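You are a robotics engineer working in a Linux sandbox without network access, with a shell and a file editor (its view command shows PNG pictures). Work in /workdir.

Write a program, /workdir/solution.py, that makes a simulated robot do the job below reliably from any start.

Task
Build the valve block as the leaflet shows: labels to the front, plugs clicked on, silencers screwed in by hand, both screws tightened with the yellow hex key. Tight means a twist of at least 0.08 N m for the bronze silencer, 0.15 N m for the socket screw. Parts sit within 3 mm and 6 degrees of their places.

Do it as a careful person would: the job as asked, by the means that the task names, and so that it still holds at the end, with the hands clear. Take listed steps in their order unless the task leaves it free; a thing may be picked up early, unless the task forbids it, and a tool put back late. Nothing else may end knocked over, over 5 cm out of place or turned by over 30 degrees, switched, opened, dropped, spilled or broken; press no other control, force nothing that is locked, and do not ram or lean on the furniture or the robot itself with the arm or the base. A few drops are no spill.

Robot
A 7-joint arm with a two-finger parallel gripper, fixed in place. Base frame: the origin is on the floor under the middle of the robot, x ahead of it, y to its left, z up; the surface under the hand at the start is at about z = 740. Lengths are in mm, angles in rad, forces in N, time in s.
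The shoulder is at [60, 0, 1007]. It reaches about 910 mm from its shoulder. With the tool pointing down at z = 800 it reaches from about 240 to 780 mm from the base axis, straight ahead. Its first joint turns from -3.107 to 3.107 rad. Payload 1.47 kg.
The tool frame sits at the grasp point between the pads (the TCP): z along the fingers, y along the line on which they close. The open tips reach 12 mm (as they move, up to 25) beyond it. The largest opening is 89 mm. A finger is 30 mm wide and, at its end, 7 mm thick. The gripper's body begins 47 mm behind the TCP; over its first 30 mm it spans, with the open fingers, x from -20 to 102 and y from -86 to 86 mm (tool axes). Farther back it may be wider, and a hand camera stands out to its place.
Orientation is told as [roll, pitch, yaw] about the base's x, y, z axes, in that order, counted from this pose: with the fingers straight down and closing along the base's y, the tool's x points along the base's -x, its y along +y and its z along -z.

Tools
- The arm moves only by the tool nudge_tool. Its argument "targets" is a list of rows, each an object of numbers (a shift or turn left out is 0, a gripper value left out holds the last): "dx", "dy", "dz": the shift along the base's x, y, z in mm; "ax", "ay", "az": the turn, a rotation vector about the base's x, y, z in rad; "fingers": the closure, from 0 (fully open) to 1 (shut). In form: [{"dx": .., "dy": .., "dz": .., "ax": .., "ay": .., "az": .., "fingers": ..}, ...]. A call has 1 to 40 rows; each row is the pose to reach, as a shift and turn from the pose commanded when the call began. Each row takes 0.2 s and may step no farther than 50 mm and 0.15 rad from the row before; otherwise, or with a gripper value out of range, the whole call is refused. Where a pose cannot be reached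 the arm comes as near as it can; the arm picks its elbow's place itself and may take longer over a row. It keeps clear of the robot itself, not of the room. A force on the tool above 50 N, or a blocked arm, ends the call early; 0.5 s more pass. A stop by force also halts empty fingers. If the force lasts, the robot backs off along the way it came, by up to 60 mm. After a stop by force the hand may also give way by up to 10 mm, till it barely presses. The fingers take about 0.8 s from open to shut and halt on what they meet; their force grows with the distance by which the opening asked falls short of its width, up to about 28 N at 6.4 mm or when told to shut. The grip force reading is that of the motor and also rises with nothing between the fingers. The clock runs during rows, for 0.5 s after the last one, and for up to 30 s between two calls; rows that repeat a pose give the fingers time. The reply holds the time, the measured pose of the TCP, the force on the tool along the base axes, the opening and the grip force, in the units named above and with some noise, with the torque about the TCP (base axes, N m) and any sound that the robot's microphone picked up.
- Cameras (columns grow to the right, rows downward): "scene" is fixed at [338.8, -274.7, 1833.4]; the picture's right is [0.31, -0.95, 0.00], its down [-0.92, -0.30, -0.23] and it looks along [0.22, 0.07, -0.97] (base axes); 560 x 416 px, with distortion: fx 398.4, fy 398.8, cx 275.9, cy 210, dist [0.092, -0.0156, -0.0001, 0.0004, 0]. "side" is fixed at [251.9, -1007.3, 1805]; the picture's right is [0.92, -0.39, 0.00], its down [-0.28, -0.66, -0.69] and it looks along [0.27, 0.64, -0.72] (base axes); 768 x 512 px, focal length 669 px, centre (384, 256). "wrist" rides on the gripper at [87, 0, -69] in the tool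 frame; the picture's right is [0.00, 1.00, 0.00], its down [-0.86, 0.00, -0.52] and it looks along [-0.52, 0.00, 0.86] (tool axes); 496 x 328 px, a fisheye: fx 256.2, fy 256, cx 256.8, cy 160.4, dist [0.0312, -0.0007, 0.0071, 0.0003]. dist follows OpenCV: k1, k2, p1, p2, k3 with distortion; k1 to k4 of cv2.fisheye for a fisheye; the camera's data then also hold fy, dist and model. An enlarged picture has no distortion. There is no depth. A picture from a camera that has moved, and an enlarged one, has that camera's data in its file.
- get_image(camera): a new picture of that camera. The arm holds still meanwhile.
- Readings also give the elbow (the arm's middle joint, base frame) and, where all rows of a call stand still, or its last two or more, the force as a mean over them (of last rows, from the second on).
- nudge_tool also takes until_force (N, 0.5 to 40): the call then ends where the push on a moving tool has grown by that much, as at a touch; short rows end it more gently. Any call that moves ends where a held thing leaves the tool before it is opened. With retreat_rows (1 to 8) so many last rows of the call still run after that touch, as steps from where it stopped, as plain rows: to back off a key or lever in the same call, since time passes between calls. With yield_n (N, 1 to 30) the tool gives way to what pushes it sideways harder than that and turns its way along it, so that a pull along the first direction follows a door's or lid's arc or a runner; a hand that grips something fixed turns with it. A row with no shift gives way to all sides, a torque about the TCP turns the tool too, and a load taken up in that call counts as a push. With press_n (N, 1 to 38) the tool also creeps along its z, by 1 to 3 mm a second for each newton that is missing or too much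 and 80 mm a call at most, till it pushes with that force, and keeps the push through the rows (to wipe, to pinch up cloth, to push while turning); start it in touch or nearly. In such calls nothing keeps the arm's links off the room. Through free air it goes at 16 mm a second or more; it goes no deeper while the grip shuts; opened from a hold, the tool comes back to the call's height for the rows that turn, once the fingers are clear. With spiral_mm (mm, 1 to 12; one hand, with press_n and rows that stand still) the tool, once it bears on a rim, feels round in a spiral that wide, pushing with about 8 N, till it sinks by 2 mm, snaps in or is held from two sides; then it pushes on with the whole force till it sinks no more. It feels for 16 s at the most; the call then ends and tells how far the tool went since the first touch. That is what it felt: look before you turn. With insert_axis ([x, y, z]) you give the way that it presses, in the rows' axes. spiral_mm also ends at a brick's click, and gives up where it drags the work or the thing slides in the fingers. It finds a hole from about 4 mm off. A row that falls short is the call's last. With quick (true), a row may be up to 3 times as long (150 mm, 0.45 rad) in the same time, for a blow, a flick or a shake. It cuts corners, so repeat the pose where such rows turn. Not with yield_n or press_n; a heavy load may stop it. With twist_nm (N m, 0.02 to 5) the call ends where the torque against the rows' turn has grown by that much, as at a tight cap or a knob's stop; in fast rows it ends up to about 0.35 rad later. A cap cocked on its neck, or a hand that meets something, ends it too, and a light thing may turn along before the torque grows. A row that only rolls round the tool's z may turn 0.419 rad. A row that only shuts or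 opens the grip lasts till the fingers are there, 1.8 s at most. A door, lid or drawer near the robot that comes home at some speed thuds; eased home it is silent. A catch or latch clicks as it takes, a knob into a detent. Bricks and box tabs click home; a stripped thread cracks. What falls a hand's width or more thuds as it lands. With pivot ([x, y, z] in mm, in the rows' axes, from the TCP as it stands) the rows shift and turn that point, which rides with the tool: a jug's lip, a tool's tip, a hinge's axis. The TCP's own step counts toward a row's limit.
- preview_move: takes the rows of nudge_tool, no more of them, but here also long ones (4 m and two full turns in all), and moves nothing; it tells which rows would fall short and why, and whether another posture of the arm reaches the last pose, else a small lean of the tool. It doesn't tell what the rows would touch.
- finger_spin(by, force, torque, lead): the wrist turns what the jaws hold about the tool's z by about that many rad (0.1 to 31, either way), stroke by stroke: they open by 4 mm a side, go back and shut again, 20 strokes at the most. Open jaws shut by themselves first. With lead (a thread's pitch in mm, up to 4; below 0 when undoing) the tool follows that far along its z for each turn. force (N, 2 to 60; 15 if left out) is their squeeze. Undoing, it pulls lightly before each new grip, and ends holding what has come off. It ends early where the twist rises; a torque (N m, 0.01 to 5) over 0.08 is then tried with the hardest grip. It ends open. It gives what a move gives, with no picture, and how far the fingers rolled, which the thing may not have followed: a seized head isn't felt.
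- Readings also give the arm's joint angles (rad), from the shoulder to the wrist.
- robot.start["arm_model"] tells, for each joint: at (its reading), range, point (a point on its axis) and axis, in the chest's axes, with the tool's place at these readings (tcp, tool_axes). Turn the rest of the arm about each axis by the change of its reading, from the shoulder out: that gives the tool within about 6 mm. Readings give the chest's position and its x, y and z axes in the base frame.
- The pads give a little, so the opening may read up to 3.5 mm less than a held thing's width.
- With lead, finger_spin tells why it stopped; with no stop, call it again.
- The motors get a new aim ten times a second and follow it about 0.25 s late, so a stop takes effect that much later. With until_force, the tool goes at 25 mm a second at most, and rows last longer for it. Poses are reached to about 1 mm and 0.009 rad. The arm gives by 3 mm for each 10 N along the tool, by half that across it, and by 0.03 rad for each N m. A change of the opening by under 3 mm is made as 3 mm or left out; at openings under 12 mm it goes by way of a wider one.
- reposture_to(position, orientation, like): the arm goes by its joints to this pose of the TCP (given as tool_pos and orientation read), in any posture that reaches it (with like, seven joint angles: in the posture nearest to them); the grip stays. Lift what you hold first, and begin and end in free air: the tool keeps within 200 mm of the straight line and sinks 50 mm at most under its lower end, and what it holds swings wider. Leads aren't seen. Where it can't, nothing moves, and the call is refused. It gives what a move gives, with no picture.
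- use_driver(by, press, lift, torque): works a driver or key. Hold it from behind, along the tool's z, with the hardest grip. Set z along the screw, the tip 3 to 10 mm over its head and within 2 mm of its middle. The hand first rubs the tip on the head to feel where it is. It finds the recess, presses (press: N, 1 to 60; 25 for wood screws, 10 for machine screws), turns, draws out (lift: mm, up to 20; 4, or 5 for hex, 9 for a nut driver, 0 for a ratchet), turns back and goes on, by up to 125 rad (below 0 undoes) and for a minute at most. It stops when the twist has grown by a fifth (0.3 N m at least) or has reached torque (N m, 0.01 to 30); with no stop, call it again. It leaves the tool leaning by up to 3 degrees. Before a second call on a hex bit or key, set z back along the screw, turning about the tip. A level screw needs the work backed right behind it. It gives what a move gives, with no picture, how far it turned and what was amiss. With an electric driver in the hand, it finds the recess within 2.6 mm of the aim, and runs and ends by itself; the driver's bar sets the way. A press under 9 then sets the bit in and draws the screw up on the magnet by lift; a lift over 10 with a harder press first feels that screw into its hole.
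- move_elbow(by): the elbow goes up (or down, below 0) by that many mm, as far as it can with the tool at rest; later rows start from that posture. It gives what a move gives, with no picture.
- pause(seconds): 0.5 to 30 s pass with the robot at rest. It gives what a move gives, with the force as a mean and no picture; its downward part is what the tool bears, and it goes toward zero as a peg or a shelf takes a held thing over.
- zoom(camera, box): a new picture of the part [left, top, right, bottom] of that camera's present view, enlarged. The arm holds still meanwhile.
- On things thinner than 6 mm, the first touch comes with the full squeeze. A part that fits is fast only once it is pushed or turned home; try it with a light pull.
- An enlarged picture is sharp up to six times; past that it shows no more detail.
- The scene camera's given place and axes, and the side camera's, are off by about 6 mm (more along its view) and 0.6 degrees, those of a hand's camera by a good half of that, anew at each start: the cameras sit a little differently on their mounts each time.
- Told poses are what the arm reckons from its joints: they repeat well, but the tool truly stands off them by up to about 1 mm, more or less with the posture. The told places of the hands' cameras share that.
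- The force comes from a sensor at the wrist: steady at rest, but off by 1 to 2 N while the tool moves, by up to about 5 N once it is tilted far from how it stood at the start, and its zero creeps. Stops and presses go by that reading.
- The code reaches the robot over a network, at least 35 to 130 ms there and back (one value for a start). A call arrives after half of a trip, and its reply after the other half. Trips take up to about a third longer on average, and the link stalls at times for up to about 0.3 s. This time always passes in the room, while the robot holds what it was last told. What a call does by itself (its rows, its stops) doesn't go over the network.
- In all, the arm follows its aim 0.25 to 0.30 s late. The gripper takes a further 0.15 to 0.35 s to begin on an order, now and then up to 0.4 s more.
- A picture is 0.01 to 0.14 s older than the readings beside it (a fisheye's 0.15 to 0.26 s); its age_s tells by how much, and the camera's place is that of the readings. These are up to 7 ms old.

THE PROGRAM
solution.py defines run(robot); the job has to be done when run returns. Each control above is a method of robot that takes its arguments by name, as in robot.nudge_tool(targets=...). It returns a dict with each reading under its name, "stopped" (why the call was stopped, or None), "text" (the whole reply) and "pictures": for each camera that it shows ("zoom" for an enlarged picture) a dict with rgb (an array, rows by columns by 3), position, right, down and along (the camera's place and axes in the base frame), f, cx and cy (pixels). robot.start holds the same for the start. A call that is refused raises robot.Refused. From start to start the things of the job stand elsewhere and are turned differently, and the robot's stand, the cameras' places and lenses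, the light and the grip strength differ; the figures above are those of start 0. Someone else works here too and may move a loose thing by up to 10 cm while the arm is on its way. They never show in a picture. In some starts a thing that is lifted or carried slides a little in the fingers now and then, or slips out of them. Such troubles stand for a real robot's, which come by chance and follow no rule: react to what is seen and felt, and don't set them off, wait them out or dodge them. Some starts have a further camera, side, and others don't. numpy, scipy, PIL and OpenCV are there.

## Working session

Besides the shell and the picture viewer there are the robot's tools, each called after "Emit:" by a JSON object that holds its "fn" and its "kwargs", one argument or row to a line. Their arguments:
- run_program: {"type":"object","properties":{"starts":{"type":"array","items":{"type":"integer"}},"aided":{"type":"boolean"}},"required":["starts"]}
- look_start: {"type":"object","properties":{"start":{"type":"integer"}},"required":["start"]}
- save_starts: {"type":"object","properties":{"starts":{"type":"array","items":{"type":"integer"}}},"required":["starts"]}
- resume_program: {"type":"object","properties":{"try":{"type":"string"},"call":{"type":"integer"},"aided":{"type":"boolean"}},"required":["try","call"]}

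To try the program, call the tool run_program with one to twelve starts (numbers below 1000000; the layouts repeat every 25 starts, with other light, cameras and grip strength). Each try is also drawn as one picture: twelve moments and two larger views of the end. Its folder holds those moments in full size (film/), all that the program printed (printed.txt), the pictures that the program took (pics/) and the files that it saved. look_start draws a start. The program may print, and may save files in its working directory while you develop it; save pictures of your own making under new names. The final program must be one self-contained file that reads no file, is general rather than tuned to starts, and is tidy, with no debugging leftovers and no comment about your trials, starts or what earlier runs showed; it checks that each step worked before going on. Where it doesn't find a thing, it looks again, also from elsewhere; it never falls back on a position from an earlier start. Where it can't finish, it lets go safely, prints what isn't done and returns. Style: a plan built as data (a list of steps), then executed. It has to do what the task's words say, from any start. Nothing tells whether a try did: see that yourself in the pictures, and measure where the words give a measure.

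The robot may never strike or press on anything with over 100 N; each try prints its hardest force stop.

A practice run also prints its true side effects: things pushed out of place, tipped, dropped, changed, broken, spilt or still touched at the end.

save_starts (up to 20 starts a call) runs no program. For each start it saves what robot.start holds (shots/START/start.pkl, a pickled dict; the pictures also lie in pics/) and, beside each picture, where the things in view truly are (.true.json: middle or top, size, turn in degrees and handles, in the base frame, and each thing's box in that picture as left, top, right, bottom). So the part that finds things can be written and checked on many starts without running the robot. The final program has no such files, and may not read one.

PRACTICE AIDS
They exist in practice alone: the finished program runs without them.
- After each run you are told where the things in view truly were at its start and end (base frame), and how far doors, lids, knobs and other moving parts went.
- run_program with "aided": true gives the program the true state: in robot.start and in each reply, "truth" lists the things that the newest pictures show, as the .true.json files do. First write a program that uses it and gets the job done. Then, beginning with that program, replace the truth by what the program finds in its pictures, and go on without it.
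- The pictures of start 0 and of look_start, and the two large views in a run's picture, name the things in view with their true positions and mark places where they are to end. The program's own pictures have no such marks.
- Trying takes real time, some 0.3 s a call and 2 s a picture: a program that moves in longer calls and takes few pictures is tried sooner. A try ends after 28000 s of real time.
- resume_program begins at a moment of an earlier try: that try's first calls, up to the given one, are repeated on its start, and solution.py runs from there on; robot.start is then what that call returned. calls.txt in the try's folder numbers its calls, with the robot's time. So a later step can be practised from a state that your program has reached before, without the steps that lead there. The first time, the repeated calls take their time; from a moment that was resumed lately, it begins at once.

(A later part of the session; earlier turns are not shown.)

```bash
cd /workdir; cat src/f_world.py src/g_arm.py
```

```text
# ---------------------------------------------------------------- finding things

RESTING = (5, 5, 0.2, 0.003, 0.003, 0.2)        # the slack of a thing on a level surface
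LOOSE = (8, 8, 8, 0.02, 0.02, 0.1)              # and of one seen by a camera that is not calibrated yet
Guess = namedtuple('Guess', 'kind pose proof')


class Thing:
    def __init__(self, kind, frame):
        self.kind, self.shape, self.pose = kind, kind.shape, frame
        self.fixed = kind is MANIFOLD       # it is not expected to move
        self.clicked = False                # it was heard to snap home
        self.failures = 0                   # of tries to pick it
        self.views = []                     # the close ones that showed it where it is now

    @property
    def middle(self):
        return carry(self.pose, self.shape.middle)


def sound(proof):
    return min(proof.shown, proof.edges) > 0.45 and proof.paint + proof.edges > (1.3 if proof.paint > 0.62 else 1.5)


def guesses(kind, starts, views, screens, slack=RESTING, most=4):
    """The distinct poses to which the best of these starts settle, the likeliest first."""
    shape, step, distinct = kind.shape, kind.shape.radius / 3, []
    slid = sorted((slide(shape, start, views, screens, step) for start in starts), key=lambda pair: -pair[1])
    for frame, score in slid:
        if score > max(0, 0.7 * slid[0][1]) and len(distinct) < most and all(kind.apart(frame, other) for other in distinct):
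            distinct.append(frame)
    distinct += [swung(frame, carry(frame, shape.middle), Z * HALF) for frame in distinct[:1]]
    found = []
    for frame in distinct:
        scale = min(view.scale(frame[:3, 3]) for view in views)
        frame = fit(shape, slide(shape, frame, views, screens, step)[0], views, slack,
                    reach=max(2.0, 4 * scale, shape.radius / 25), screens=screens)
        proof = judge(shape, frame, views, screens)
        toppled = (1 - frame[2, 2]) ** 2 * 20 * scale       # a coarse picture needs more to show an unusual pose
        found.append(Guess(kind, frame, proof._replace(merit=proof.merit - toppled)))
    return sorted(found, key=lambda guess: -guess.proof.merit)


def right_way_round(thing, views):
    """The pose of a thing that looks nearly alike from both ends, by the vote of some views."""
    found = [guess for view in views for guess in guesses(thing.kind, [thing.pose], [view], (), LOOSE)]
    sides = [[guess for guess in found if side * guess.pose[:, 0] @ thing.pose[:, 0] > 0] for side in (1, -1)]
    winners = max(sides, key=lambda side: sum(guess.proof.merit for guess in side))
    return max(winners, key=lambda guess: guess.proof.merit).pose


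def calibrate(eye, manifold, views):
    """Finds how the camera sits on the hand, and where the manifold stands, from views of it from several sides.

    Gives how far, in mm, the views still disagree.
    """
    told, shape = eye.mount, manifold.shape
    manifold.pose = MANIFOLD.standing(turn(Z * heading(manifold.pose[:, 0])), manifold.middle, BENCH)
    for reach, needed in ((5, 2), (3, 2), (2, 3)):
        sightings, start = [], manifold.pose
        for view in views:
            frame = fit(shape, slide(shape, start, [view], (), 4)[0] if reach > 2 else start, [view], LOOSE, reach=reach)
            points = view.edges(shape, frame, ())[0][::8]
            trace('calib', reach, judge(shape, frame, [view]).edges)  # dev
            if judge(shape, frame, [view]).edges > 0.7:
                sightings.append((view, carry(invert(frame), points), view.pixels(points), view.scale(frame[:3, 3])))
        if len(sightings) < needed:
            return math.inf

        def misses(change):
            eye.mount = told @ twist(change[:6])
            manifold.pose = start @ pose((*change[6:8], 0), turn(Z * change[8]))
            return np.concatenate([(view.pixels(carry(manifold.pose, points)) - pixels).ravel() * scale / len(points) ** 0.5
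                                   for view, points, pixels, scale in sightings])

        best = least_squares(lambda change: np.r_[misses(change) / 0.2, change[:3] / 4, change[3:6] / 0.007], np.zeros(9))
    return norm(misses(best.x)) / math.sqrt(len(sightings))


class World:
    """The things whose places are known, and the one in the hand, which is not among them."""

    def __init__(self):
        self.things, self.held = [], None
        self.lost_at = None     # where a thing went missing that has not been looked for yet
        self.decoys = []        # things that a close look did not bear out

    def of(self, kind):
        return [thing for thing in self.things if thing.kind is kind]

    def besides(self, *things):
        return [thing for thing in self.things if thing not in things]

    def loose(self, kind):
        return [thing for thing in self.of(kind) if not thing.fixed]

    def mounted(self, kind, seat):
        """The thing of this kind that has been mounted at a seat, or None."""
        return next((thing for thing in self.of(kind) if thing.fixed and norm((thing.pose - seat)[:2, 3]) < 8), None)

    def lose(self, thing):
        """Forgets a thing that is not where it was thought to be."""
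        self.things, self.lost_at = self.besides(thing), np.r_[thing.middle[:2], BENCH]

    def doubt(self, thing):
        """Forgets a thing that may have been something else, and leaves it out of the next search."""
        self.lose(thing)
        self.decoys += [] if self.berthed(thing.kind, thing.pose) else [thing]

    def lacks(self, kind):
        return len(self.of(kind)) + bool(self.held and self.held.kind is kind) < kind.count

    def berths(self, kind):
        """The poses at which holders take a thing of this kind."""
        if kind is KEY:
            return [stand.pose @ pose(Z * -44) for stand in self.of(STAND)]
        return [tray.pose @ pose(X * slot) for tray in self.of(TRAY) for slot in SLOTS if not kind.folds]

    def berthed(self, kind, frame):
        return any(norm((frame - berth)[:3, 3]) < 8 for berth in self.berths(kind))

    def blobs(self, kind, view):
        """The middles of the patches of a kind's paint that no known thing accounts for."""
        known = [thing for thing in self.things if thing.kind.paint == kind.paint or thing.kind not in (MANIFOLD, TRAY, STAND)]
        paint = view.paints[PAINTS.index(kind.paint)] * ~view.covered(known, 3)
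        smallest = np.prod(np.sort(np.ptp(corners_of(kind.shape.pieces[0]), axis=0))[1:]) / 4
        longest = 3 * kind.shape.radius if kind is SCREW else math.inf      # gaps and shadows are black too
        found = []
        for level in (0.3, 0.98) if kind is SCREW else (0.3,):
            _, _, stats, middles = cv2.connectedComponentsWithStats((paint > level).astype(np.uint8))
            for middle, (_, _, width, height, area) in zip(middles[1:], stats[1:]):
                spot = view.point_at(middle, BENCH + 20)
                scale = view.scale(spot)
                sized = area * scale ** 2 > smallest and max(width, height) * scale < longest
                within = norm(spot - SHOULDER) < (1300 if kind is LEAFLET else 930)
                if sized and within and all(norm(middle - other) * scale > 6 for other in found):
                    found.append(middle)
        return found

    def floor_at(self, spot):
        """The height of the top that a thing would rest on at this spot."""
        tops = [BENCH]
        for thing in self.things:
            if (thing.fixed or thing.kind in (TRAY, STAND)) and thing.pose[2, 2] > 0.99:
                local = carry(invert(thing.pose), spot)
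                tops += [thing.pose[2, 3] + piece.high[2] for piece in thing.shape.blocks
                         if ((piece.low < local) & (local < piece.high))[:2].all()]
        return max(tops)

    def starts(self, kind, view, pixel):
        """Poses from which to try a kind on a patch of its paint: first those in a holder, then those on a top."""
        hearts = [(berth, carry(berth, kind.heart)) for berth in self.berths(kind)]
        berths = [berth for berth, heart in hearts if norm(view.pixels(heart) - pixel) * view.scale(heart) < 20]
        if berths:
            yield [pose(berth[:3, 3], axes) for berth in berths for axes in kind.headings(np.eye(3))]
        resting = []
        for rest in kind.rests:
            raised = carry(kind.standing(rest, Z, 0), kind.heart)[2]
            for floor in {self.floor_at(view.point_at(pixel, BENCH + top + raised)) for top in (0, 26, 36, 52, 76)} | {BENCH}:
                spot = view.point_at(pixel, floor + raised)
                if 0 <= self.floor_at(spot) - floor < 8:
                    resting += [kind.standing(axes, spot, floor) for axes in kind.headings(rest)]
        yield resting

    def likely(self, kind, view, pixel, screens, slack=RESTING, most=4, known=()):
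        """The poses of a kind that a view bears out at a pixel, the likeliest first."""
        for starts in self.starts(kind, view, pixel):
            found = [guess for guess in guesses(kind, [*known, *starts], [view], screens, slack, most) if sound(guess.proof)]
            if found:
                return found
        return []

    def notice(self, views, kinds, slack=RESTING):
        """Adds the things of these kinds that the views show and that are not known yet."""
        found = []
        for kind, view in itertools.product(filter(self.lacks, kinds), views):
            for pixel in self.blobs(kind, view):
                found += [(guess, view) for guess in self.likely(kind, view, pixel, self.things, slack)[:1]]
        for guess, view in sorted(found, key=lambda pair: (not self.berthed(*pair[0][:2]), -pair[0].proof.merit)):
            proof = judge(guess.kind.shape, guess.pose, [view], self.things)
            heart = carry(guess.pose, guess.kind.heart)
            others = self.things + [decoy for decoy in self.decoys if decoy.kind is guess.kind]
            alone = all(thing.shape.distance(carry(invert(thing.pose), [heart]))[0] > 3 for thing in others)
            if sound(proof) and proof.area > 0.7 * guess.proof.area and alone and self.lacks(guess.kind):
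                self.things.append(Thing(guess.kind, guess.pose))
                trace('noticed', guess.kind.name, guess.pose, proof)  # dev

    def review(self, views):
        """Forgets the loose things that the views show to be gone, and adds those that they show anew."""
        for view, thing in itertools.product(views, list(self.things)):
            if not thing.fixed and thing in self.things:
                proof = judge(thing.shape, thing.pose, [view], self.besides(thing))
                if proof.shown > 0.7 and proof.area > thing.shape.radius ** 2 / 2 and proof.paint < 0.55:
                    self.things.remove(thing)
                    trace('gone', thing.kind.name, thing.pose, proof)  # dev
        for kinds in ((LEAFLET,), (TRAY, STAND), (BAR, KEY, VALVE, BLANK, PLUG, SILENCER), (VALVE, PLUG, SILENCER), (SCREW,)):
            self.notice(views, kinds)

    def examine(self, thing, view):
        """Settles a loose thing's pose from a close view.

        Gives the lead of that pose over the best other one, or None if the view does not show the thing.
        """
        kind, screens = thing.kind, self.besides(thing)
        found = self.likely(kind, view, view.pixels(carry(thing.pose, kind.heart)), screens, most=8, known=[thing.pose])
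        if not found:
            return None
        if norm(carry(found[0].pose, kind.shape.middle) - thing.middle) > 5:
            thing.views = []

        def merit(guess):
            refits = [(fit(kind.shape, guess.pose, [old], RESTING, reach=2, screens=screens), old) for old in thing.views]
            return guess.proof.merit + sum(judge(kind.shape, frame, [old], screens).merit for frame, old in refits)

        (best, frame), *others = sorted(((merit(guess), guess.pose) for guess in found), key=lambda pair: -pair[0])
        trace('examined', kind.name, frame, found[0].proof, [(round(best - m), round(kind.gap(frame, f))) for m, f in others])  # dev
        thing.pose = settle(kind.shape, kind.like(frame, thing.pose), view, RESTING, screens=screens)[0]
        thing.views = thing.views[-2:] + [view]
        for holder in self.of(STAND if kind is KEY else TRAY) if self.berthed(kind, frame) else ():
            holder.pose = fit(holder.shape, holder.pose, [view], (2, 2, 0.1, 0.003, 0.003, 0.03), screens=self.besides(holder))
        return min((best - rival for rival, other in others if kind.apart(frame, other)), default=math.inf)


# ---------------------------------------------------------------- the robot's controls

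WIDEST = 89.0
LEVER = np.array([1, 1, 1, 100, 100, 100])      # weighs a pose's turn against its shift


def between(start, end, step=45.0, bend=0.14):
    """The poses on the straight way from one pose to another, without the first."""
    shift, swing = end[:3, 3] - start[:3, 3], turn_of(end[:3, :3] @ start[:3, :3].T)
    count = max(1, math.ceil(max(norm(shift) / step, norm(swing) / bend) - 1e-6))
    return [pose(start[:3, 3] + shift * k / count, turn(swing * k / count) @ start[:3, :3]) for k in range(1, count + 1)]


class Arm:
    """The robot's controls in terms of poses. `aim` is the commanded pose, from which the rows of a move count."""

    def __init__(self, robot):
        self.robot, self.snapped = robot, False
        self.note(robot.start)
        self.aim = self.tool

    def note(self, reply):
        self.reply, self.opening, self.stopped = reply, reply['opening'], reply['stopped']
        self.tool = pose(reply['tool_pos'], Rotation.from_euler('xyz', reply['orientation']).as_matrix() @ HAND_DOWN)
        self.force, self.moment = np.array(reply['wrist_force']), np.array(reply['moment'])
        self.joints = np.array(reply['joint angles'])
        self.snapped |= any(line.startswith('heard') and 'snap' in line for line in reply['text'].splitlines())

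    def follow(self, poses, opening=None, **options):
        """Goes through the poses, one row each, and tells whether it got to the last."""
        for first in range(0, len(poses), 40):
            chunk, start = poses[first:first + 40], self.aim
            rows = [dict(zip(('dx', 'dy', 'dz', 'ax', 'ay', 'az'),
                             map(float, [*(goal - start)[:3, 3], *turn_of(goal[:3, :3] @ start[:3, :3].T)])))
                    for goal in chunk]
            if opening is not None:
                rows[0]['fingers'] = float(np.clip(1 - opening / WIDEST, 0, 1))
            self.note(self.robot.nudge_tool(targets=rows, **options))
            if not self.stopped and 'out of reach' not in self.reply['text']:
                self.aim = chunk[-1]
                continue
            self.aim = self.tool
            if "row's line" in self.reply['text']:
                line = [step for pair in zip([start, *chunk], chunk) for step in between(*pair, 0.1, 0.001)]
                self.aim = min(line, key=lambda step: norm(twist_of(invert(step) @ self.tool) * LEVER))
            return False
        return True

    def go(self, *goals, step=45.0, bend=0.14, **options):
        """Goes straight to each goal in turn and settles at the last."""
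        poses = [row for pair in zip([self.aim, *goals], goals) for row in between(*pair, step, bend)]
        return self.follow(poses + poses[-1:], **options)

    def reposture(self, goal, joints):
        angles = Rotation.from_matrix(goal[:3, :3] @ HAND_DOWN).as_euler('xyz')
        self.note(self.robot.reposture_to(position=goal[:3, 3].tolist(), orientation=angles.tolist(), like=joints.tolist()))
        self.aim = self.tool if self.stopped else goal
        return not self.stopped

    def rest(self):
        self.follow([self.aim] * 2)

    def grip(self, opening):
        self.follow([self.aim], opening)
```

```bash
cd /workdir; cat src/h_plan.py
```

```text
# ---------------------------------------------------------------- room to move, and grips

# The hand behind its fingers, with some room to spare: palm, body, wrist, camera and the camera's bracket.
HAND = Shape(block(52, 116, -80, -42), block(88, 124, -175, -72), rod(52, -290, -170),
             block(56, 56, -80, -42, (82, 0)), block(110, 60, -150, -72, (74, 0)))
CAMERA = np.array([87.0, 0.0, -69.0])
SIGHT = np.array([-0.36, 0.0, 0.933])       # a line of sight from the camera that passes the fingers
HOVER = 55.0            # how far over a grip the hand stops to look
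STEEPEST = 1.25         # the most that the hand is tilted at the bench
KEY_STRETCH = STRETCH - 22      # leaves enough reach to put the key back after it has slid in the fingers

# A way to hold a kind: the axis that the fingers close along, the width there, the point to centre the pads on,
# and how far the finger tips should and must reach past that point. The first is the one that it is mounted with.
Hold = namedtuple('Hold', 'axis width heart reach least')
HOLDS = {
    VALVE: (Hold(Y, 52, (0, 0, 19), 9, -2), Hold(X, 22, (0, 0, 19), 9, -2), Hold(Z, 34, (0, -14, 17), 9, -2)),
    BLANK: (Hold(Y, 52, (0, 0, 19), 9, -2), Hold(X, 22, (0, 0, 19), 9, -2), Hold(Z, 34, (0, 0, 17), 9, -2)),
    PLUG: (Hold(Y, 20, (0, 0, 14), 8, -4), Hold(X, 18, (0, 0, 14), 8, -4)),
    BAR: (Hold(Y, 26, (44, 0, 8), 5, 1), Hold(Y, 26, (0, 0, 8), 5, -1), Hold(Z, 14, (0, 0, 7), 8, -1)),
    SILENCER: (Hold(X, 19, (0, 0, 23), 7, 1), Hold(X, 20, (0, 0, 8), 7, 1), Hold(Z, 39, (0, 0, 12.5), 6, 1)),
    SCREW: (Hold(X, 13, (0, 0, 4), 3, -1), Hold(turn(X * 0.15) @ Z, 25, (0, 0, -4.5), 3, -1)),
    KEY: (Hold(X, 76, (0, 0, 97), 9, 3), Hold(Y, 16, (0, 0, 97), 9, 3), Hold(X, 7, (0, 0, 60), 4, 1)),
}
STYLES = [(aside, shallow) for aside in (0, -12, 12) for shallow in (False, True)]       # of a grip where room is short
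SEATED = (Z, 2.1)       # the plane that the fingers stay above when a thing is on its seat or in a holder
# `pose` is the thing's, `grip` the tool's in the thing's frame, and `goal` where to set it down for a new grip.
Pick = namedtuple('Pick', 'pose hold grip opening goal')


class Trouble(Exception):
    """A move did not go as planned; the step may be tried again."""


def tilt_of(frame):
    """How far a tool is from pointing straight down."""
    return math.acos(np.clip(-frame[2, 2], -1, 1))


def opened(width, by=8.0):
    return min(width + by, WIDEST)


class Room:
    """The bench, and points on the things that are in the way. Distances to them count as `leeway` mm more."""

    def __init__(self, things, leeway=0.0):
        clouds = [carry(thing.pose, thing.shape.cloud) for thing in things]
        self.points = np.vstack([np.zeros((0, 3)), *clouds])
        self.shyness = np.concatenate([[], *(np.full(len(cloud), 10.0 * (thing.kind is LEAFLET) - leeway)
                                             for thing, cloud in zip(things, clouds))])

    def around(self, shape, frame, far=30.0):
        """How far a placed shape is from the nearest thing, or `far` if that is less."""
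        corners = carry(frame, shape.hull)
        near = ((self.points > corners.min(0) - far - 10) & (self.points < corners.max(0) + far + 10)).all(1)
        return (shape.distance(carry(invert(frame), self.points[near])) - self.shyness[near]).min(initial=far)

    def for_hand(self, tool, opening):
        """The room that the hand has at this pose; negative if the arm cannot put it there."""
        over_bench = carry(tool, HAND.hull)[:, 2].min() - BENCH
        if over_bench < 0 or joints_for(tool) is None:
            return -1.0
        return min(over_bench + 3, self.around(HAND, tool) * 1.5, self.around(fingers(round(opening)), tool))

    def for_load(self, tool, opening, load):
        """The room that the hand has, with the things that it holds placed in the tool frame."""
        parts = [Placed(HAND, np.eye(4)), Placed(fingers(round(opening)), np.eye(4)), *load]
        return min(self.around(shape, tool @ frame) for shape, frame in parts)

    def takes(self, tool, opening, rise=HOVER, least=2.0):
        """Whether the hand can come straight down to this pose."""
        return self.for_hand(tool, opening) >= least and joints_for(shifted(tool, Z * rise)) is not None


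def variants(kind, frame):
    """The poses of a kind that look the same as this one; of a round thing that lies, those with a nearly level x axis."""
    count = kind.folds or 12
    angles = [math.tau * step / count for step in range(count)]
    if not kind.folds and abs(frame[2, 2]) < 0.99:
        angles = [heading(frame[2, :2]) + side + roll for roll in (0, -0.25, 0.25) for side in (-QUARTER, QUARTER)]
    return [frame @ pose(axes=turn(Z * angle)) for angle in angles]


def floor_of(kind, axes):
    """The plane, in a thing's frame, that the fingers must stay above when it is set down with these axes."""
    return axes[2], kind.shape.lowest(axes[2]) + 2


def grip_with(kind, hold, axes, floors, aside=0, shallow=False):
    """The tool's pose in a thing's frame that keeps the finger tips off the floors, or None.

    The pads are to lie as near as may be to so far `aside` of the hold's heart, and to reach deep unless `shallow`.
    """
    across, closing, along = axes.T
    least = hold.least + (0 if kind.folds or hold.axis[2] else 4 * (1 - abs(along[2])))     # well past a round side's middle
    shifts = np.arange(-12, 13, 2)
    reach = np.full(len(shifts), float(least + 2 if shallow else max(hold.reach, least + 1)))
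    for up, height in floors:
        free = up @ hold.heart + shifts * (up @ across) - 15 * abs(up @ across) - (hold.width / 2 + 12) * abs(up @ closing)
        reach = np.minimum(reach, (free - height) / max(-up @ along, 0.02))
    best = np.argmax(100 * (reach >= least) + reach - 0.25 * np.abs(shifts - aside))
    if reach[best] < least or any(up @ along > 0.05 for up, _ in floors):
        return None
    return pose(hold.heart + shifts[best] * across + (reach[best] - tip_depth(hold.width)) * along, axes)


def approaches(thing):
    """The ways in which the hand can meet a thing as it lies: its pose, the hold, and the tool's axes in its frame."""
    kind = thing.kind
    for frame, hold, side in itertools.product(variants(kind, thing.pose), HOLDS[kind], (1, -1)):
        if abs(frame[2, :3] @ hold.axis) < 0.6 and (side > 0 or kind.folds or hold.axis[2]):
            for angle in np.radians(np.arange(0, 360, 5)):
                along = turn(hold.axis * angle) @ (X if hold.axis[2] else -Z)
                axes = np.c_[np.cross(side * hold.axis, along), side * hold.axis, along]
                if tilt_of(frame[:3, :3] @ axes) <= STEEPEST:
                    yield frame, hold, axes


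def hides_tip(grip):
    """Whether the key's handle comes between the camera and the key's tip in this grip."""
    camera = carry(grip, CAMERA)
    return KEY.shape.hides(np.array([15 * Z + 8 * level(heading(camera))]), camera, 3)[0]


def picks(thing, rest, room, joints, styles=STYLES[:1]):
    """The picks that there is room for and after which the thing can be put into a rest, the best first.

    With no rest, the thing is to be mounted.
    """
    kind = thing.kind
    floors = [SEATED if rest is None or thing.pose[2, 2] > 0.99 else floor_of(kind, rest)]
    rest = np.eye(3) if rest is None else rest
    floors += [floor_of(kind, rest)]
    for style in styles:
        found = []
        for frame, hold, axes in approaches(thing):
            grip = grip_with(kind, hold, axes, [floor_of(kind, frame[:3, :3]), *floors], *style)
            if grip is None or abs(rest[2] @ hold.axis) > 0.05 or kind is KEY and hides_tip(grip):
                continue
            posture = joints_for(frame @ grip, KEY_STRETCH if kind is KEY else STRETCH)
            if posture is not None and HAND.distance(carry(invert(grip), kind.shape.hull)).min() > 3:
                tilts = np.array([tilt_of(frame @ grip), tilt_of(rest @ axes)])
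                awkward = grip[2, 0] < -0.1 if kind is KEY else kind.folds == 1 and grip[0, 0] < 0
                cost = (tilts @ (1 + tilts) + 0.03 * np.abs(posture - joints).sum()
                        + 0.5 * (hold is not HOLDS[kind][0]) + 0.2 * awkward)
                found.append((cost, frame, hold, grip))
        for least, spare in ((5, 14), (2, 14), (1.5, 7)):
            for _, frame, hold, grip in sorted(found, key=lambda option: option[0]):
                if room.takes(frame @ grip, opened(hold.width, spare), least=least):
                    yield Pick(frame, hold, grip, opened(hold.width, spare), None)


def free_spots(room, kind, near):
    """Places within easy reach where the bench has room for a thing of this kind, the nearest first."""
    spots = [np.array([x, y, BENCH]) for x in range(420, 701, 40) for y in range(-440, 441, 40)]
    spots = sorted((spot for spot in spots if norm(spot[:2] - SHOULDER[:2]) < 640), key=lambda spot: norm(spot - near))
    free = (spot for spot in spots if np.linalg.norm(room.points[:, :2] - spot[:2], axis=1).min() > kind.shape.radius + 30)
    return list(itertools.islice(free, 12))


def clears_bench(kind, hold, grip, rest):
    """Whether the hand stays over the bench when it sets a thing down in this rest."""
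    hull = np.vstack([HAND.hull, fingers(round(opened(hold.width))).hull])
    return carry(kind.standing(rest, Z, BENCH) @ grip, hull)[:, 2].min() > BENCH + 0.5


def put_down(kind, hold, grip, rest, room, spots, joints):
    """Where on these spots the hand can set down what it holds, in this rest, the easiest first at each spot."""
    for spot in spots:
        frames = [kind.standing(turn(Z * step * math.pi / 8) @ rest, spot, BENCH) for step in range(16)]
        postures = [(frame, joints_for(frame @ grip, STRETCH - 10)) for frame in frames]
        for frame, _ in sorted((pair for pair in postures if pair[1] is not None), key=lambda pair: norm(pair[1] - joints)):
            if room.takes(frame @ grip, opened(hold.width), least=4):
                yield frame


def plan_pick(world, thing, serves, joints):
    """A pick whose grip `serves` the work to come; or else one that brings the thing nearer to such a pick; or None."""
    kind, room, verdicts = thing.kind, Room(world.besides(thing)), {}
    spots = free_spots(room, kind, thing.middle)

    def direct(thing):
        for pick in picks(thing, None, room, joints):
            way = (pick.hold.width, *np.round(pick.grip, 2).ravel())
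            if way not in verdicts:
                verdicts[way] = serves(pick.hold, pick.grip)
            if verdicts[way]:
                return pick
        return None

    def distinct(thing, rest, styles):
        taken = []
        for pick in picks(thing, rest, room, joints, styles):
            if clears_bench(kind, pick.hold, pick.grip, rest) and all(np.abs(pick.grip - other)[:3, :3].max() > 0.2 for other in taken):
                taken.append(pick.grip)
                yield pick

    def plan(thing, regrips, effort, styles=STYLES[:1]):
        if not regrips:
            return direct(thing)
        for rest in kind.stations[:1] if regrips == 1 else kind.stations:
            for pick in itertools.islice(distinct(thing, rest, styles), 4):
                goals = put_down(kind, pick.hold, pick.grip, rest, room, spots, joints_for(pick.pose @ pick.grip))
                for goal in itertools.islice(goals, 24):
                    askew = (Thing(kind, swung(goal, carry(goal, kind.heart), Z * angle)) for angle in (-0.12, 0.12))
                    if next(effort) < 200 and all(plan(each, regrips - 1, effort) for each in askew):
                        return pick._replace(goal=goal)
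        return None

    def topplings():
        for pick in picks(thing, thing.pose[:3, :3], room, joints, STYLES):
            for leaning in (pick.pose[:3, :3] @ turn(pick.hold.axis * lean) for lean in (1, -1)):
                if tilt_of(leaning @ pick.grip[:3, :3]) < 1.1:
                    yield from (pick._replace(goal=goal) for goal in put_down(kind, pick.hold, pick.grip, leaning, room, spots, joints))

    if not kind.folds and thing.pose[2, 2] < -0.5:      # no grip on a round thing that stands on its head can turn it over
        return next(topplings(), None)
    return next(filter(None, (plan(thing, regrips, itertools.count(), STYLES) for regrips in range(4))), None)


def drags(thing, room, joints):
    """Where the shut finger tips can bear on a thing's top, and the shifts that draw it into the open; the best first."""
    kind, heart = thing.kind, carry(thing.pose, thing.kind.heart)
    top = np.r_[heart[:2], carry(thing.pose, corners_of(kind.shape.pieces[0]))[:, 2].max()]
    rolling = np.cross(thing.pose[:3, 2], Z) * (not kind.folds)     # the way in which it would roll from under the tips
    shifts = [35 * (way - 0.72 * rolling * (rolling @ way)) for way in map(level, np.arange(16) * math.pi / 8)]
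    tight = min(room.around(kind.shape, thing.pose), 3) - 0.5

    def gain(shift):
        reach = norm((heart + shift - SHOULDER)[:2])
        return room.around(kind.shape, shifted(thing.pose, shift), 45) - 0.2 * abs(reach - 480) - 0.1 * shift @ thing.pose[:3, 2]

    found = []
    for yaw, aside, lean in itertools.product(np.arange(24) * math.pi / 12, (0, -6, 6, -11, 11), (0, 0.5)):
        tool = hand_down(top + aside * level(yaw) + Z * tip_depth(0), yaw)
        tool = swung(tool, top, np.cross(level(heading(top - SHOULDER)), Z) * lean)
        if room.takes(tool, 0, least=1.5):
            cost = 4 * lean + abs(aside) / 11 - abs(rolling @ level(yaw)) + 0.05 * np.abs(joints_for(tool) - joints).sum()
            found.append((cost - 0.3 * min(room.for_hand(tool, 0), 5), tool))
    for shift in sorted(shifts, key=gain, reverse=True):
        if all(room.around(kind.shape, shifted(thing.pose, shift * share)) > tight for share in (0.3, 0.6, 1)):
            for _, tool in sorted(found, key=lambda pair: pair[0]):
                if all(room.takes(shifted(tool, shift * share), 0, least=1.5) for share in (0.5, 1)):
                    yield tool, shift


def arcs(room, tool, about, opening, first, last):
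    """The unbroken runs of angles between two bounds through which the tool can swing about an upright."""
    runs, before = [[]], None
    for angle in np.arange(first, last + 0.01, math.pi / 24):
        swing = swung(tool, about, Z * angle)
        joints = joints_for(swing, STRETCH - 15) if room.takes(swing, opening, 36) else None
        if joints is None or before is not None and np.abs(joints - before).max() > 0.6:
            runs.append([])
        runs[-1] += [] if joints is None else [angle]
        before = joints
    return runs


def sector(room, tool, about, opening):
    """The highest and the lowest angle of the widest swing, of a little over half a turn at most, about an upright."""
    widest = max(arcs(room, tool, about, opening, -HALF, 2.5 * HALF), key=len)[:48] or [0.0]
    spare = max(0, len(widest) - 29) // 2
    return widest[-1 - spare], widest[spare]


def seat_for(seat, kind, room, hold, grip):
    """The like of a seat at which there is room to mount a thing with this grip, and to turn it; or None."""
    if kind in (SILENCER, SCREW, KEY):
        if tilt_of(seat @ grip) > 0.85 or not any(hold is each for each in HOLDS[kind][:1 + (kind is KEY)]):
            return None
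        high, low = sector(room, shifted(seat @ grip, Z * 3), seat[:3, 3], hold.width if kind is KEY else opened(hold.width))
        return swung(seat, seat[:3, 3], Z * high) if high - low > (1.3 if kind is KEY else 0.5) else None
    if hold is not HOLDS[kind][0] or tilt_of(seat @ grip) > 0.2 or kind is BAR and grip[0, 0] < 0:
        return None
    return next((frame for frame in sorted(variants(kind, seat), key=lambda frame: -(frame @ grip)[:3, 0] @ seat[:3, 0])
                 if room.takes(frame @ grip, opened(hold.width))), None)


def route(room, start, goal, joints, opening, load):
    """The lowest clear way between two poses: straight up to one pose, by the joints to another, and straight down.

    Gives those two poses, or None.
    """
    def lowest(tool):
        parts = [Placed(HAND, np.eye(4)), Placed(fingers(round(opening)), np.eye(4)), *load]
        return min(carry(tool @ frame, shape.hull)[:, 2].min() for shape, frame in parts)

    def raised(tool, height):
        up, inward = shifted(tool, Z * max(height - lowest(tool), 0)), -level(heading(tool[:3, 3] - SHOULDER))
        drawn = (shifted(up, inward * by) for by in range(0, 240, 12))
        return tool if height < lowest(tool) + 3 else next((each for each in drawn if joints_for(each, roll_limit=4) is not None), None)

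    def clear(tools, least):
        return all(room.for_load(tool, opening, load) >= least and lowest(tool) > BENCH + 10 for tool in tools)

    margins = [min(room.for_load(end, opening, load) - 1, 8) for end in (start, goal)]
    for height in BENCH + np.arange(55, 400, 22):
        first, last = raised(start, height), raised(goal, height)
        if first is None or last is None or joints_for(last) is None:
            continue
        before = joints if first is start else joints_for(first, roll_limit=4)
        swing = joints_for(last) - before
        shares = np.linspace(0, 1, 2 + int(norm(swing * [30, 30, 15, 25, 12, 15, 8])))
        if (clear(between(start, first, 15), margins[0]) and clear(between(goal, last, 15), margins[1])
                and clear((tool_at(before + share * swing) for share in shares), 12)):
            return first, last
    return None


def viewpoints(point, distance, side, joints):
    """Poses from which the hand's camera sees a point from a distance, and from one side if given; the best first."""
    found = []
    for step, nod, lean in itertools.product(range(16), (0, 0.3, -0.3), (0, 0.35, 0.7)):
        axes = turn(np.cross(level(heading(point - SHOULDER)), Z) * lean) @ turn(Z * step * math.pi / 8) @ HAND_DOWN @ turn(Y * nod)
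        tool = pose(point - axes @ (CAMERA + distance * SIGHT), axes)
        posture = joints_for(tool, STRETCH - 5)
        if posture is not None:
            wanted = -Z if side is None else -0.8 * Z - 0.6 * level(side)
            found.append((norm(axes @ SIGHT - wanted) * (1 if side is None else 3) + 0.6 * tilt_of(tool)
                          + 0.05 * np.abs(posture - joints).sum(), tool))
    return [tool for _, tool in sorted(found, key=lambda pair: pair[0])]
```

```bash
cd /workdir; cat src/i_hand.py
```

```text
# ---------------------------------------------------------------- looking, moving and picking

CERTAIN = 15.0                  # the lead in merit that a thing's pose must have over any other
WIDE = [115, 0, 399, 220]       # the part of the hand camera's picture that lies in front of the fingers


def lookout(x, y, yaw, lean=0.0):
    return pose((x, y, 1065 + 40 * lean), turn(Y * -lean) @ hand_down(Z, yaw)[:3, :3])


# Rounds of poses, each of which shows the bench in another way. The first pose faces the leaflet.
ROUNDS = [[lookout(560, 80 * way, -QUARTER * way, 0.8), lookout(562, 270 * way, QUARTER * way), lookout(600, 10 * way, QUARTER * way),
           lookout(562, -250 * way, QUARTER * way), lookout(540, -469 * way, QUARTER * way, 0.2)] for way in (1, -1)]
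ROUNDS.append([lookout(400, y, math.copysign(QUARTER, y)) for y in (480, 230, 1, -230, -480)])


def squared(frame, hold):
    """A thing's pose in the tool frame once the pads have centred it and set it square between them."""
    axis = frame[:3, :3] @ hold.axis
    frame = swung(frame, carry(frame, hold.heart), np.cross(axis, Y * np.sign(axis[1])))
    return shifted(frame, -Y * carry(frame, hold.heart)[1])


class Hand:
    """Finds things, and picks them up and sets them down. `in_hand` is the held thing's pose in the tool frame."""

    def __init__(self, robot):
        self.arm, self.world = Arm(robot), World()
        self.eye = Eye(robot.start['pictures']['wrist'], self.arm.tool)
        self.hold = self.in_hand = None

    @property
    def load(self):
        return [Placed(self.world.held.shape, self.in_hand)] if self.world.held else []

    @property
    def held_pose(self):
        return self.arm.tool @ self.in_hand

    def check_grip(self):
        held = self.world.held
        if held and self.arm.opening < self.hold.width - 4.5:
            self.arm.rest()
            if self.arm.opening > 3:        # it hangs by a thinner part
                self.hold, self.in_hand = self.hold._replace(width=self.arm.opening), shifted(self.in_hand, Z * 25)
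                self.lower_and_open()
            else:
                self.world.held, self.world.lost_at = None, np.r_[self.arm.tool[:2, 3], BENCH]
            raise Trouble(f'the {held.kind.name} slipped out of the fingers')

    def move(self, *goals, **options):
        """Goes straight through the goals, where nothing should be in the way."""
        arrived = self.arm.go(*goals, **options)
        self.check_grip()
        if not arrived:
            raise Trouble(f'the hand did not get there: {self.arm.stopped or "it is out of reach"}')

    def rise(self, by=HOVER, **options):
        goals = (shifted(self.arm.aim, Z * by * share) for share in (1, 0.7, 0.4))
        self.move(next((goal for goal in goals if joints_for(goal, roll_limit=4) is not None), self.arm.aim), **options)

    def travel(self, goal, opening=None):
        """Takes the hand to a pose, over whatever is in the way."""
        arm, room, posture = self.arm, Room(self.world.things), joints_for(goal)
        widest = max(arm.opening, opening or 0)
        if posture is None:
            raise Trouble('a pose is out of reach')
        if np.abs(posture - arm.joints)[[0, 1, 3, 5, 6]].max() < 0.5 and all(
                room.for_load(tool, widest, self.load) > 6 for tool in between(arm.aim, goal, 15)):
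            return self.move(goal, opening=opening)
        way = route(room, arm.aim, goal, arm.joints, widest, self.load)
        if way is None:
            raise Trouble('there is no clear way for the hand')
        first, last = way
        if first is not arm.aim:
            self.move(first)
        try:
            arrived = arm.reposture(last, joints_for(last))
        except arm.robot.Refused:
            arrived = self.detour(last)
        self.check_grip()
        if not arrived:
            raise Trouble(f'the hand did not get there: {arm.stopped}')
        return self.move(goal, opening=opening)

    def detour(self, goal):
        """Changes the posture high over the middle of the bench, for a move too wide to be made in one."""
        start, end = joints_for(self.arm.aim, roll_limit=4), joints_for(goal)
        high = joints_for(lookout(520, 0, QUARTER))
        high[[0, 6]] = (start + end)[[0, 6]] / 2
        return self.arm.reposture(tool_at(high), high) and self.arm.reposture(goal, end)

    def picture(self, box):
        picture = self.arm.robot.zoom(camera='wrist', box=box)['pictures']['zoom']
        view = View(picture, self.arm.tool, self.arm.opening, self.eye)
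        trace('view', view)  # dev
        return view

    def photo(self, point, radius):
        return self.picture(self.eye.box(carry(invert(self.arm.tool @ self.eye.mount), point), radius))

    def view_from(self, tool):
        self.travel(tool)
        return self.picture(WIDE)

    def look_at(self, point, radius, distance, side=None):
        room = Room(self.world.things)
        for farther in (1, 1.3, 1.7):
            for tool in viewpoints(point, distance * farther, side, self.arm.joints):
                if room.for_hand(tool, self.arm.opening) > 18 and room.for_load(tool, self.arm.opening, self.load) > 18:
                    self.travel(tool)
                    return self.photo(point, radius)
        raise Trouble('there is no room to look from')

    def look_round(self):
        """Finds the manifold and the leaflet, calibrates the camera on the manifold, and then finds the rest."""
        world, views = self.world, []
        world.things = []
        for tools in ROUNDS:
            views += [self.view_from(tool) for tool in tools]
            colour = np.median(np.vstack([view.rgb.reshape(-1, 3) for view in views[1:5]]), axis=0)
            self.eye.cast = (colour / colour[1]).astype(np.float32)
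            world.notice(views[-len(tools):], (LEAFLET, MANIFOLD, STAND, KEY), LOOSE)
            if world.of(MANIFOLD) and world.of(LEAFLET):
                break
        else:
            raise Trouble('the manifold or the leaflet is not to be seen')
        (manifold,), (leaflet,) = world.of(MANIFOLD), world.of(LEAFLET)
        along = heading(manifold.pose[:, 0])
        close = [self.look_at(carry(manifold.pose, (x, 0, 0)), 0.5 * distance, distance, along + side)
                 for x, distance, side in ((0, 270, 0.6), (50, 190, -0.3), (0, 270, HALF - 0.6), (-50, 190, HALF + 0.3))]
        manifold.pose = right_way_round(manifold, close)
        disagreement = calibrate(self.eye, manifold, close)
        trace('calibrated', disagreement, manifold.pose, self.eye.mount)  # dev
        if disagreement > 1.2:
            raise Trouble('the views of the manifold disagree')
        leaflet.pose = guesses(LEAFLET, [LEAFLET.standing(leaflet.pose[:3, :3], leaflet.middle, BENCH)], views, (), most=1)[0].pose
        leaflet.fixed = True
        world.things = [manifold, leaflet]
        world.review(views)
        self.search(KINDS, ROUNDS[1:2])

    def search(self, kinds, rounds=ROUNDS):
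        """Looks for the missing things of these kinds: first where one was lost, then all over the bench."""
        spot, self.world.lost_at = self.world.lost_at, None
        looks = [functools.partial(self.view_from, tool) for tools in rounds for tool in tools]
        if spot is not None:
            self.world.review([self.look_at(spot, 150, 310, QUARTER)])
            looks.insert(0, functools.partial(self.look_at, spot, 150, 310, -QUARTER))
        for look in looks:
            if not any(map(self.world.lacks, kinds)):
                break
            self.world.review([look()])

    def choose(self, kind, serves):
        """The loose thing of a kind that is easiest to pick, and the pick for it, which may be None."""
        if all(thing.failures >= 3 for thing in self.world.loose(kind)):
            for thing in self.world.loose(kind):
                self.world.doubt(thing)
        if self.world.lost_at is not None or not self.world.loose(kind):
            self.search([kind])
        things = sorted(self.world.loose(kind), key=lambda thing: (thing.failures, norm(thing.middle - self.arm.tool[:3, 3])))
        if not things:
            self.world.decoys = []
            raise Trouble(f'no {kind.name} is to be seen')
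        plans = [(thing, plan_pick(self.world, thing, serves, self.arm.joints)) for thing in things]
        return min(plans, key=lambda plan: (plan[0].failures, plan[1] is None, bool(plan[1]) and plan[1].goal is not None))

    def home_in(self, thing, pick, serves):
        """Looks closely at a thing till its pose is certain, and ends over it with the pick to make."""
        world, side, lead, missed = self.world, None, math.inf, False
        thing.failures += 1     # till it is in the hand
        for _ in range(9):
            if pick and lead >= CERTAIN:
                self.travel(shifted(pick.pose @ pick.grip, Z * HOVER), pick.opening)
                view = self.photo(thing.middle, thing.shape.radius + 22)
            else:
                side = heading(thing.pose[:, 1]) + 0.4 if side is None else side + HALF * 0.8
                view = self.look_at(thing.middle, thing.shape.radius + 22, 130 + thing.shape.radius, side)
            lead = world.examine(thing, view)
            if lead is None and missed:
                (world.lose if thing.views else world.doubt)(thing)
                raise Trouble(f'the {thing.kind.name} is not where it was')
            if lead is None:
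                lead, missed = 0, True
                continue
            pick = plan_pick(world, thing, serves, self.arm.joints)
            if lead >= CERTAIN and pick is None:
                self.drag(thing)
            elif lead >= CERTAIN and norm(twist_of(invert(shifted(pick.pose @ pick.grip, Z * HOVER)) @ view.tool) * LEVER) < 15:
                return pick
        raise Trouble(f'no sure way to pick the {thing.kind.name} was found')

    def drag(self, thing):
        """Draws a thing that cannot be picked where it lies into the open, with the shut finger tips on its top."""
        tool, shift = next(drags(thing, Room(self.world.besides(thing)), self.arm.joints), (None, None))
        if tool is None:
            raise Trouble(f'there is no way to get at the {thing.kind.name}')
        trace('drag', thing.kind.name, thing.pose, tool, shift)  # dev
        self.travel(shifted(tool, Z * HOVER), 0)
        if self.arm.go(shifted(tool, Z * 4), step=5, until_force=4) and self.feel_down(9, 4):
            self.arm.go(shifted(self.arm.aim, shift), step=4, until_force=20)
            thing.pose, thing.views = shifted(thing.pose, shift), []
        self.rise()

    def take(self, thing, pick):
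        """Comes down on a thing, makes sure that it is still there, grips it and lifts it."""
        arm, kind, tool, screens = self.arm, thing.kind, pick.pose @ pick.grip, self.world.besides(thing)
        self.move(shifted(tool, Z * HOVER), opening=pick.opening)
        there = arm.go(tool, step=5, until_force=4)
        if there:
            view = self.photo(thing.middle, thing.shape.radius + 8)
            frame, proof = settle(thing.shape, pick.pose, view, RESTING, screens=screens)
            trace('before closing', proof, kind.gap(frame, pick.pose))  # dev
            there = proof.paint + proof.edges > 1.1 and proof.edges > 0.45 and kind.gap(frame, pick.pose) < 3.5
        if there:
            arm.grip(0)
            there = -4 < arm.opening - pick.hold.width < 1.6
        if not there:
            arm.grip(max(pick.opening, opened(arm.opening)))
            self.move(shifted(arm.aim, Z * (tool[2, 3] + HOVER - arm.aim[2, 3])))
            raise Trouble(f'the fingers did not find the {kind.name} as it was seen')
        self.world.things.remove(thing)
        thing.pose, thing.views, thing.failures = pick.pose, [], 0
        self.world.held, self.hold, self.in_hand = thing, pick.hold, squared(invert(arm.tool) @ frame, pick.hold)
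        self.rise()

    def sight_held(self, view, height_known=False):
        """Corrects the held thing's pose from a view, and gives how far it has slid up or down between the pads."""
        held, frame, screens = self.world.held, view.tool @ self.in_hand, self.world.things
        across = view.tool[:3, 1]
        axes = np.c_[np.cross(across, Z), across, Z]
        slack, about = (2, 0.5, 0.1 if height_known else 0.3, 0.004, 0.02, 0.004), frame[:3, 3]
        if held.kind is KEY:        # little of it shows but its shaft: it is taken only to swing about the pads
            slack, about = (0.02, 0.5, 0.02, 0.004, 0.02, 0.004), carry(frame, self.hold.heart)
        best, proof = settle(held.shape, frame, view, slack, pose(about, axes), screens)
        merit, doubtful = proof.merit + 40, proof.edges < 0.8 and held.kind is not KEY
        for drop, angle in itertools.product((0, 7), (0, -0.15, 0.15)) if doubtful else ():
            start = swung(shifted(frame, Z * -drop), view.tool[:3, 3], across * angle)
            start = slide(held.shape, start, [view], screens, 3, np.roll(axes, 1, axis=1))[0]
            slid, rival = settle(held.shape, start, view, (2, 0.3, 2, 0.03, 0.04, 0.02), pose(carry(start, self.hold.heart), axes), screens)
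            if rival.merit - 3 * held.kind.gap(slid, frame) > merit:
                best, merit = slid, rival.merit - 3 * held.kind.gap(slid, frame)
        trace('held', int(merit != proof.merit + 40), twist_of(invert(pose(frame[:3, 3], axes)) @ best @ invert(frame) @ pose(frame[:3, 3], axes)), proof, judge(held.shape, best, [view], screens))  # dev
        self.in_hand = invert(view.tool) @ best
        return abs(best[2, 3] - frame[2, 3])

    def bring(self, frame, **options):
        """Takes the held thing straight to a pose, and makes up for what the arm falls short of it."""
        self.move(frame @ invert(self.in_hand), **options)
        short = (frame - self.held_pose)[:3, 3] * (1, 1, 0)
        if norm(short) > 0.35:
            self.move(shifted(self.arm.aim, short))

    def feel_down(self, depth, force=3.0, step=1.2):
        """Lowers the hand till it bears on something, by a depth at most. Tells whether it does."""
        bears = not self.arm.go(shifted(self.arm.aim, Z * -depth), step=step, until_force=force)
        self.check_grip()
        return bears

    def let_go(self, frame, rise=HOVER):
        """Opens the fingers from a thing that now stands at this pose, and lifts the hand off."""
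        thing, self.world.held = self.world.held, None
        thing.pose, thing.failures = frame, min(thing.failures, 1)
        self.world.things.append(thing)
        self.arm.grip(opened(self.hold.width))
        self.rise(rise)
        return thing

    def set_down(self, goal):
        held = self.world.held
        self.travel(shifted(goal, Z * 30) @ invert(self.in_hand))
        self.sight_held(self.photo(carry(self.held_pose, held.shape.middle), held.shape.radius + 10))
        if self.arm.go(shifted(goal, Z * 5) @ invert(self.in_hand), step=4, until_force=4):
            self.feel_down(12)
        self.check_grip()
        self.let_go(held.kind.standing(goal[:3, :3], carry(self.held_pose, held.kind.heart), BENCH))

    def lower_and_open(self):
        """Lowers the held thing onto a free spot of the bench and lets it lie there as it will."""
        spots = free_spots(Room(self.world.things), self.world.held.kind, self.arm.tool[:3, 3])
        if spots:
            self.travel(hand_down(spots[0] + Z * 160, math.copysign(QUARTER, -self.arm.tool[1, 0])))
        self.feel_down(self.arm.aim[2, 3] - BENCH, 4, 4)
        self.world.lose(self.let_go(self.held_pose))
```

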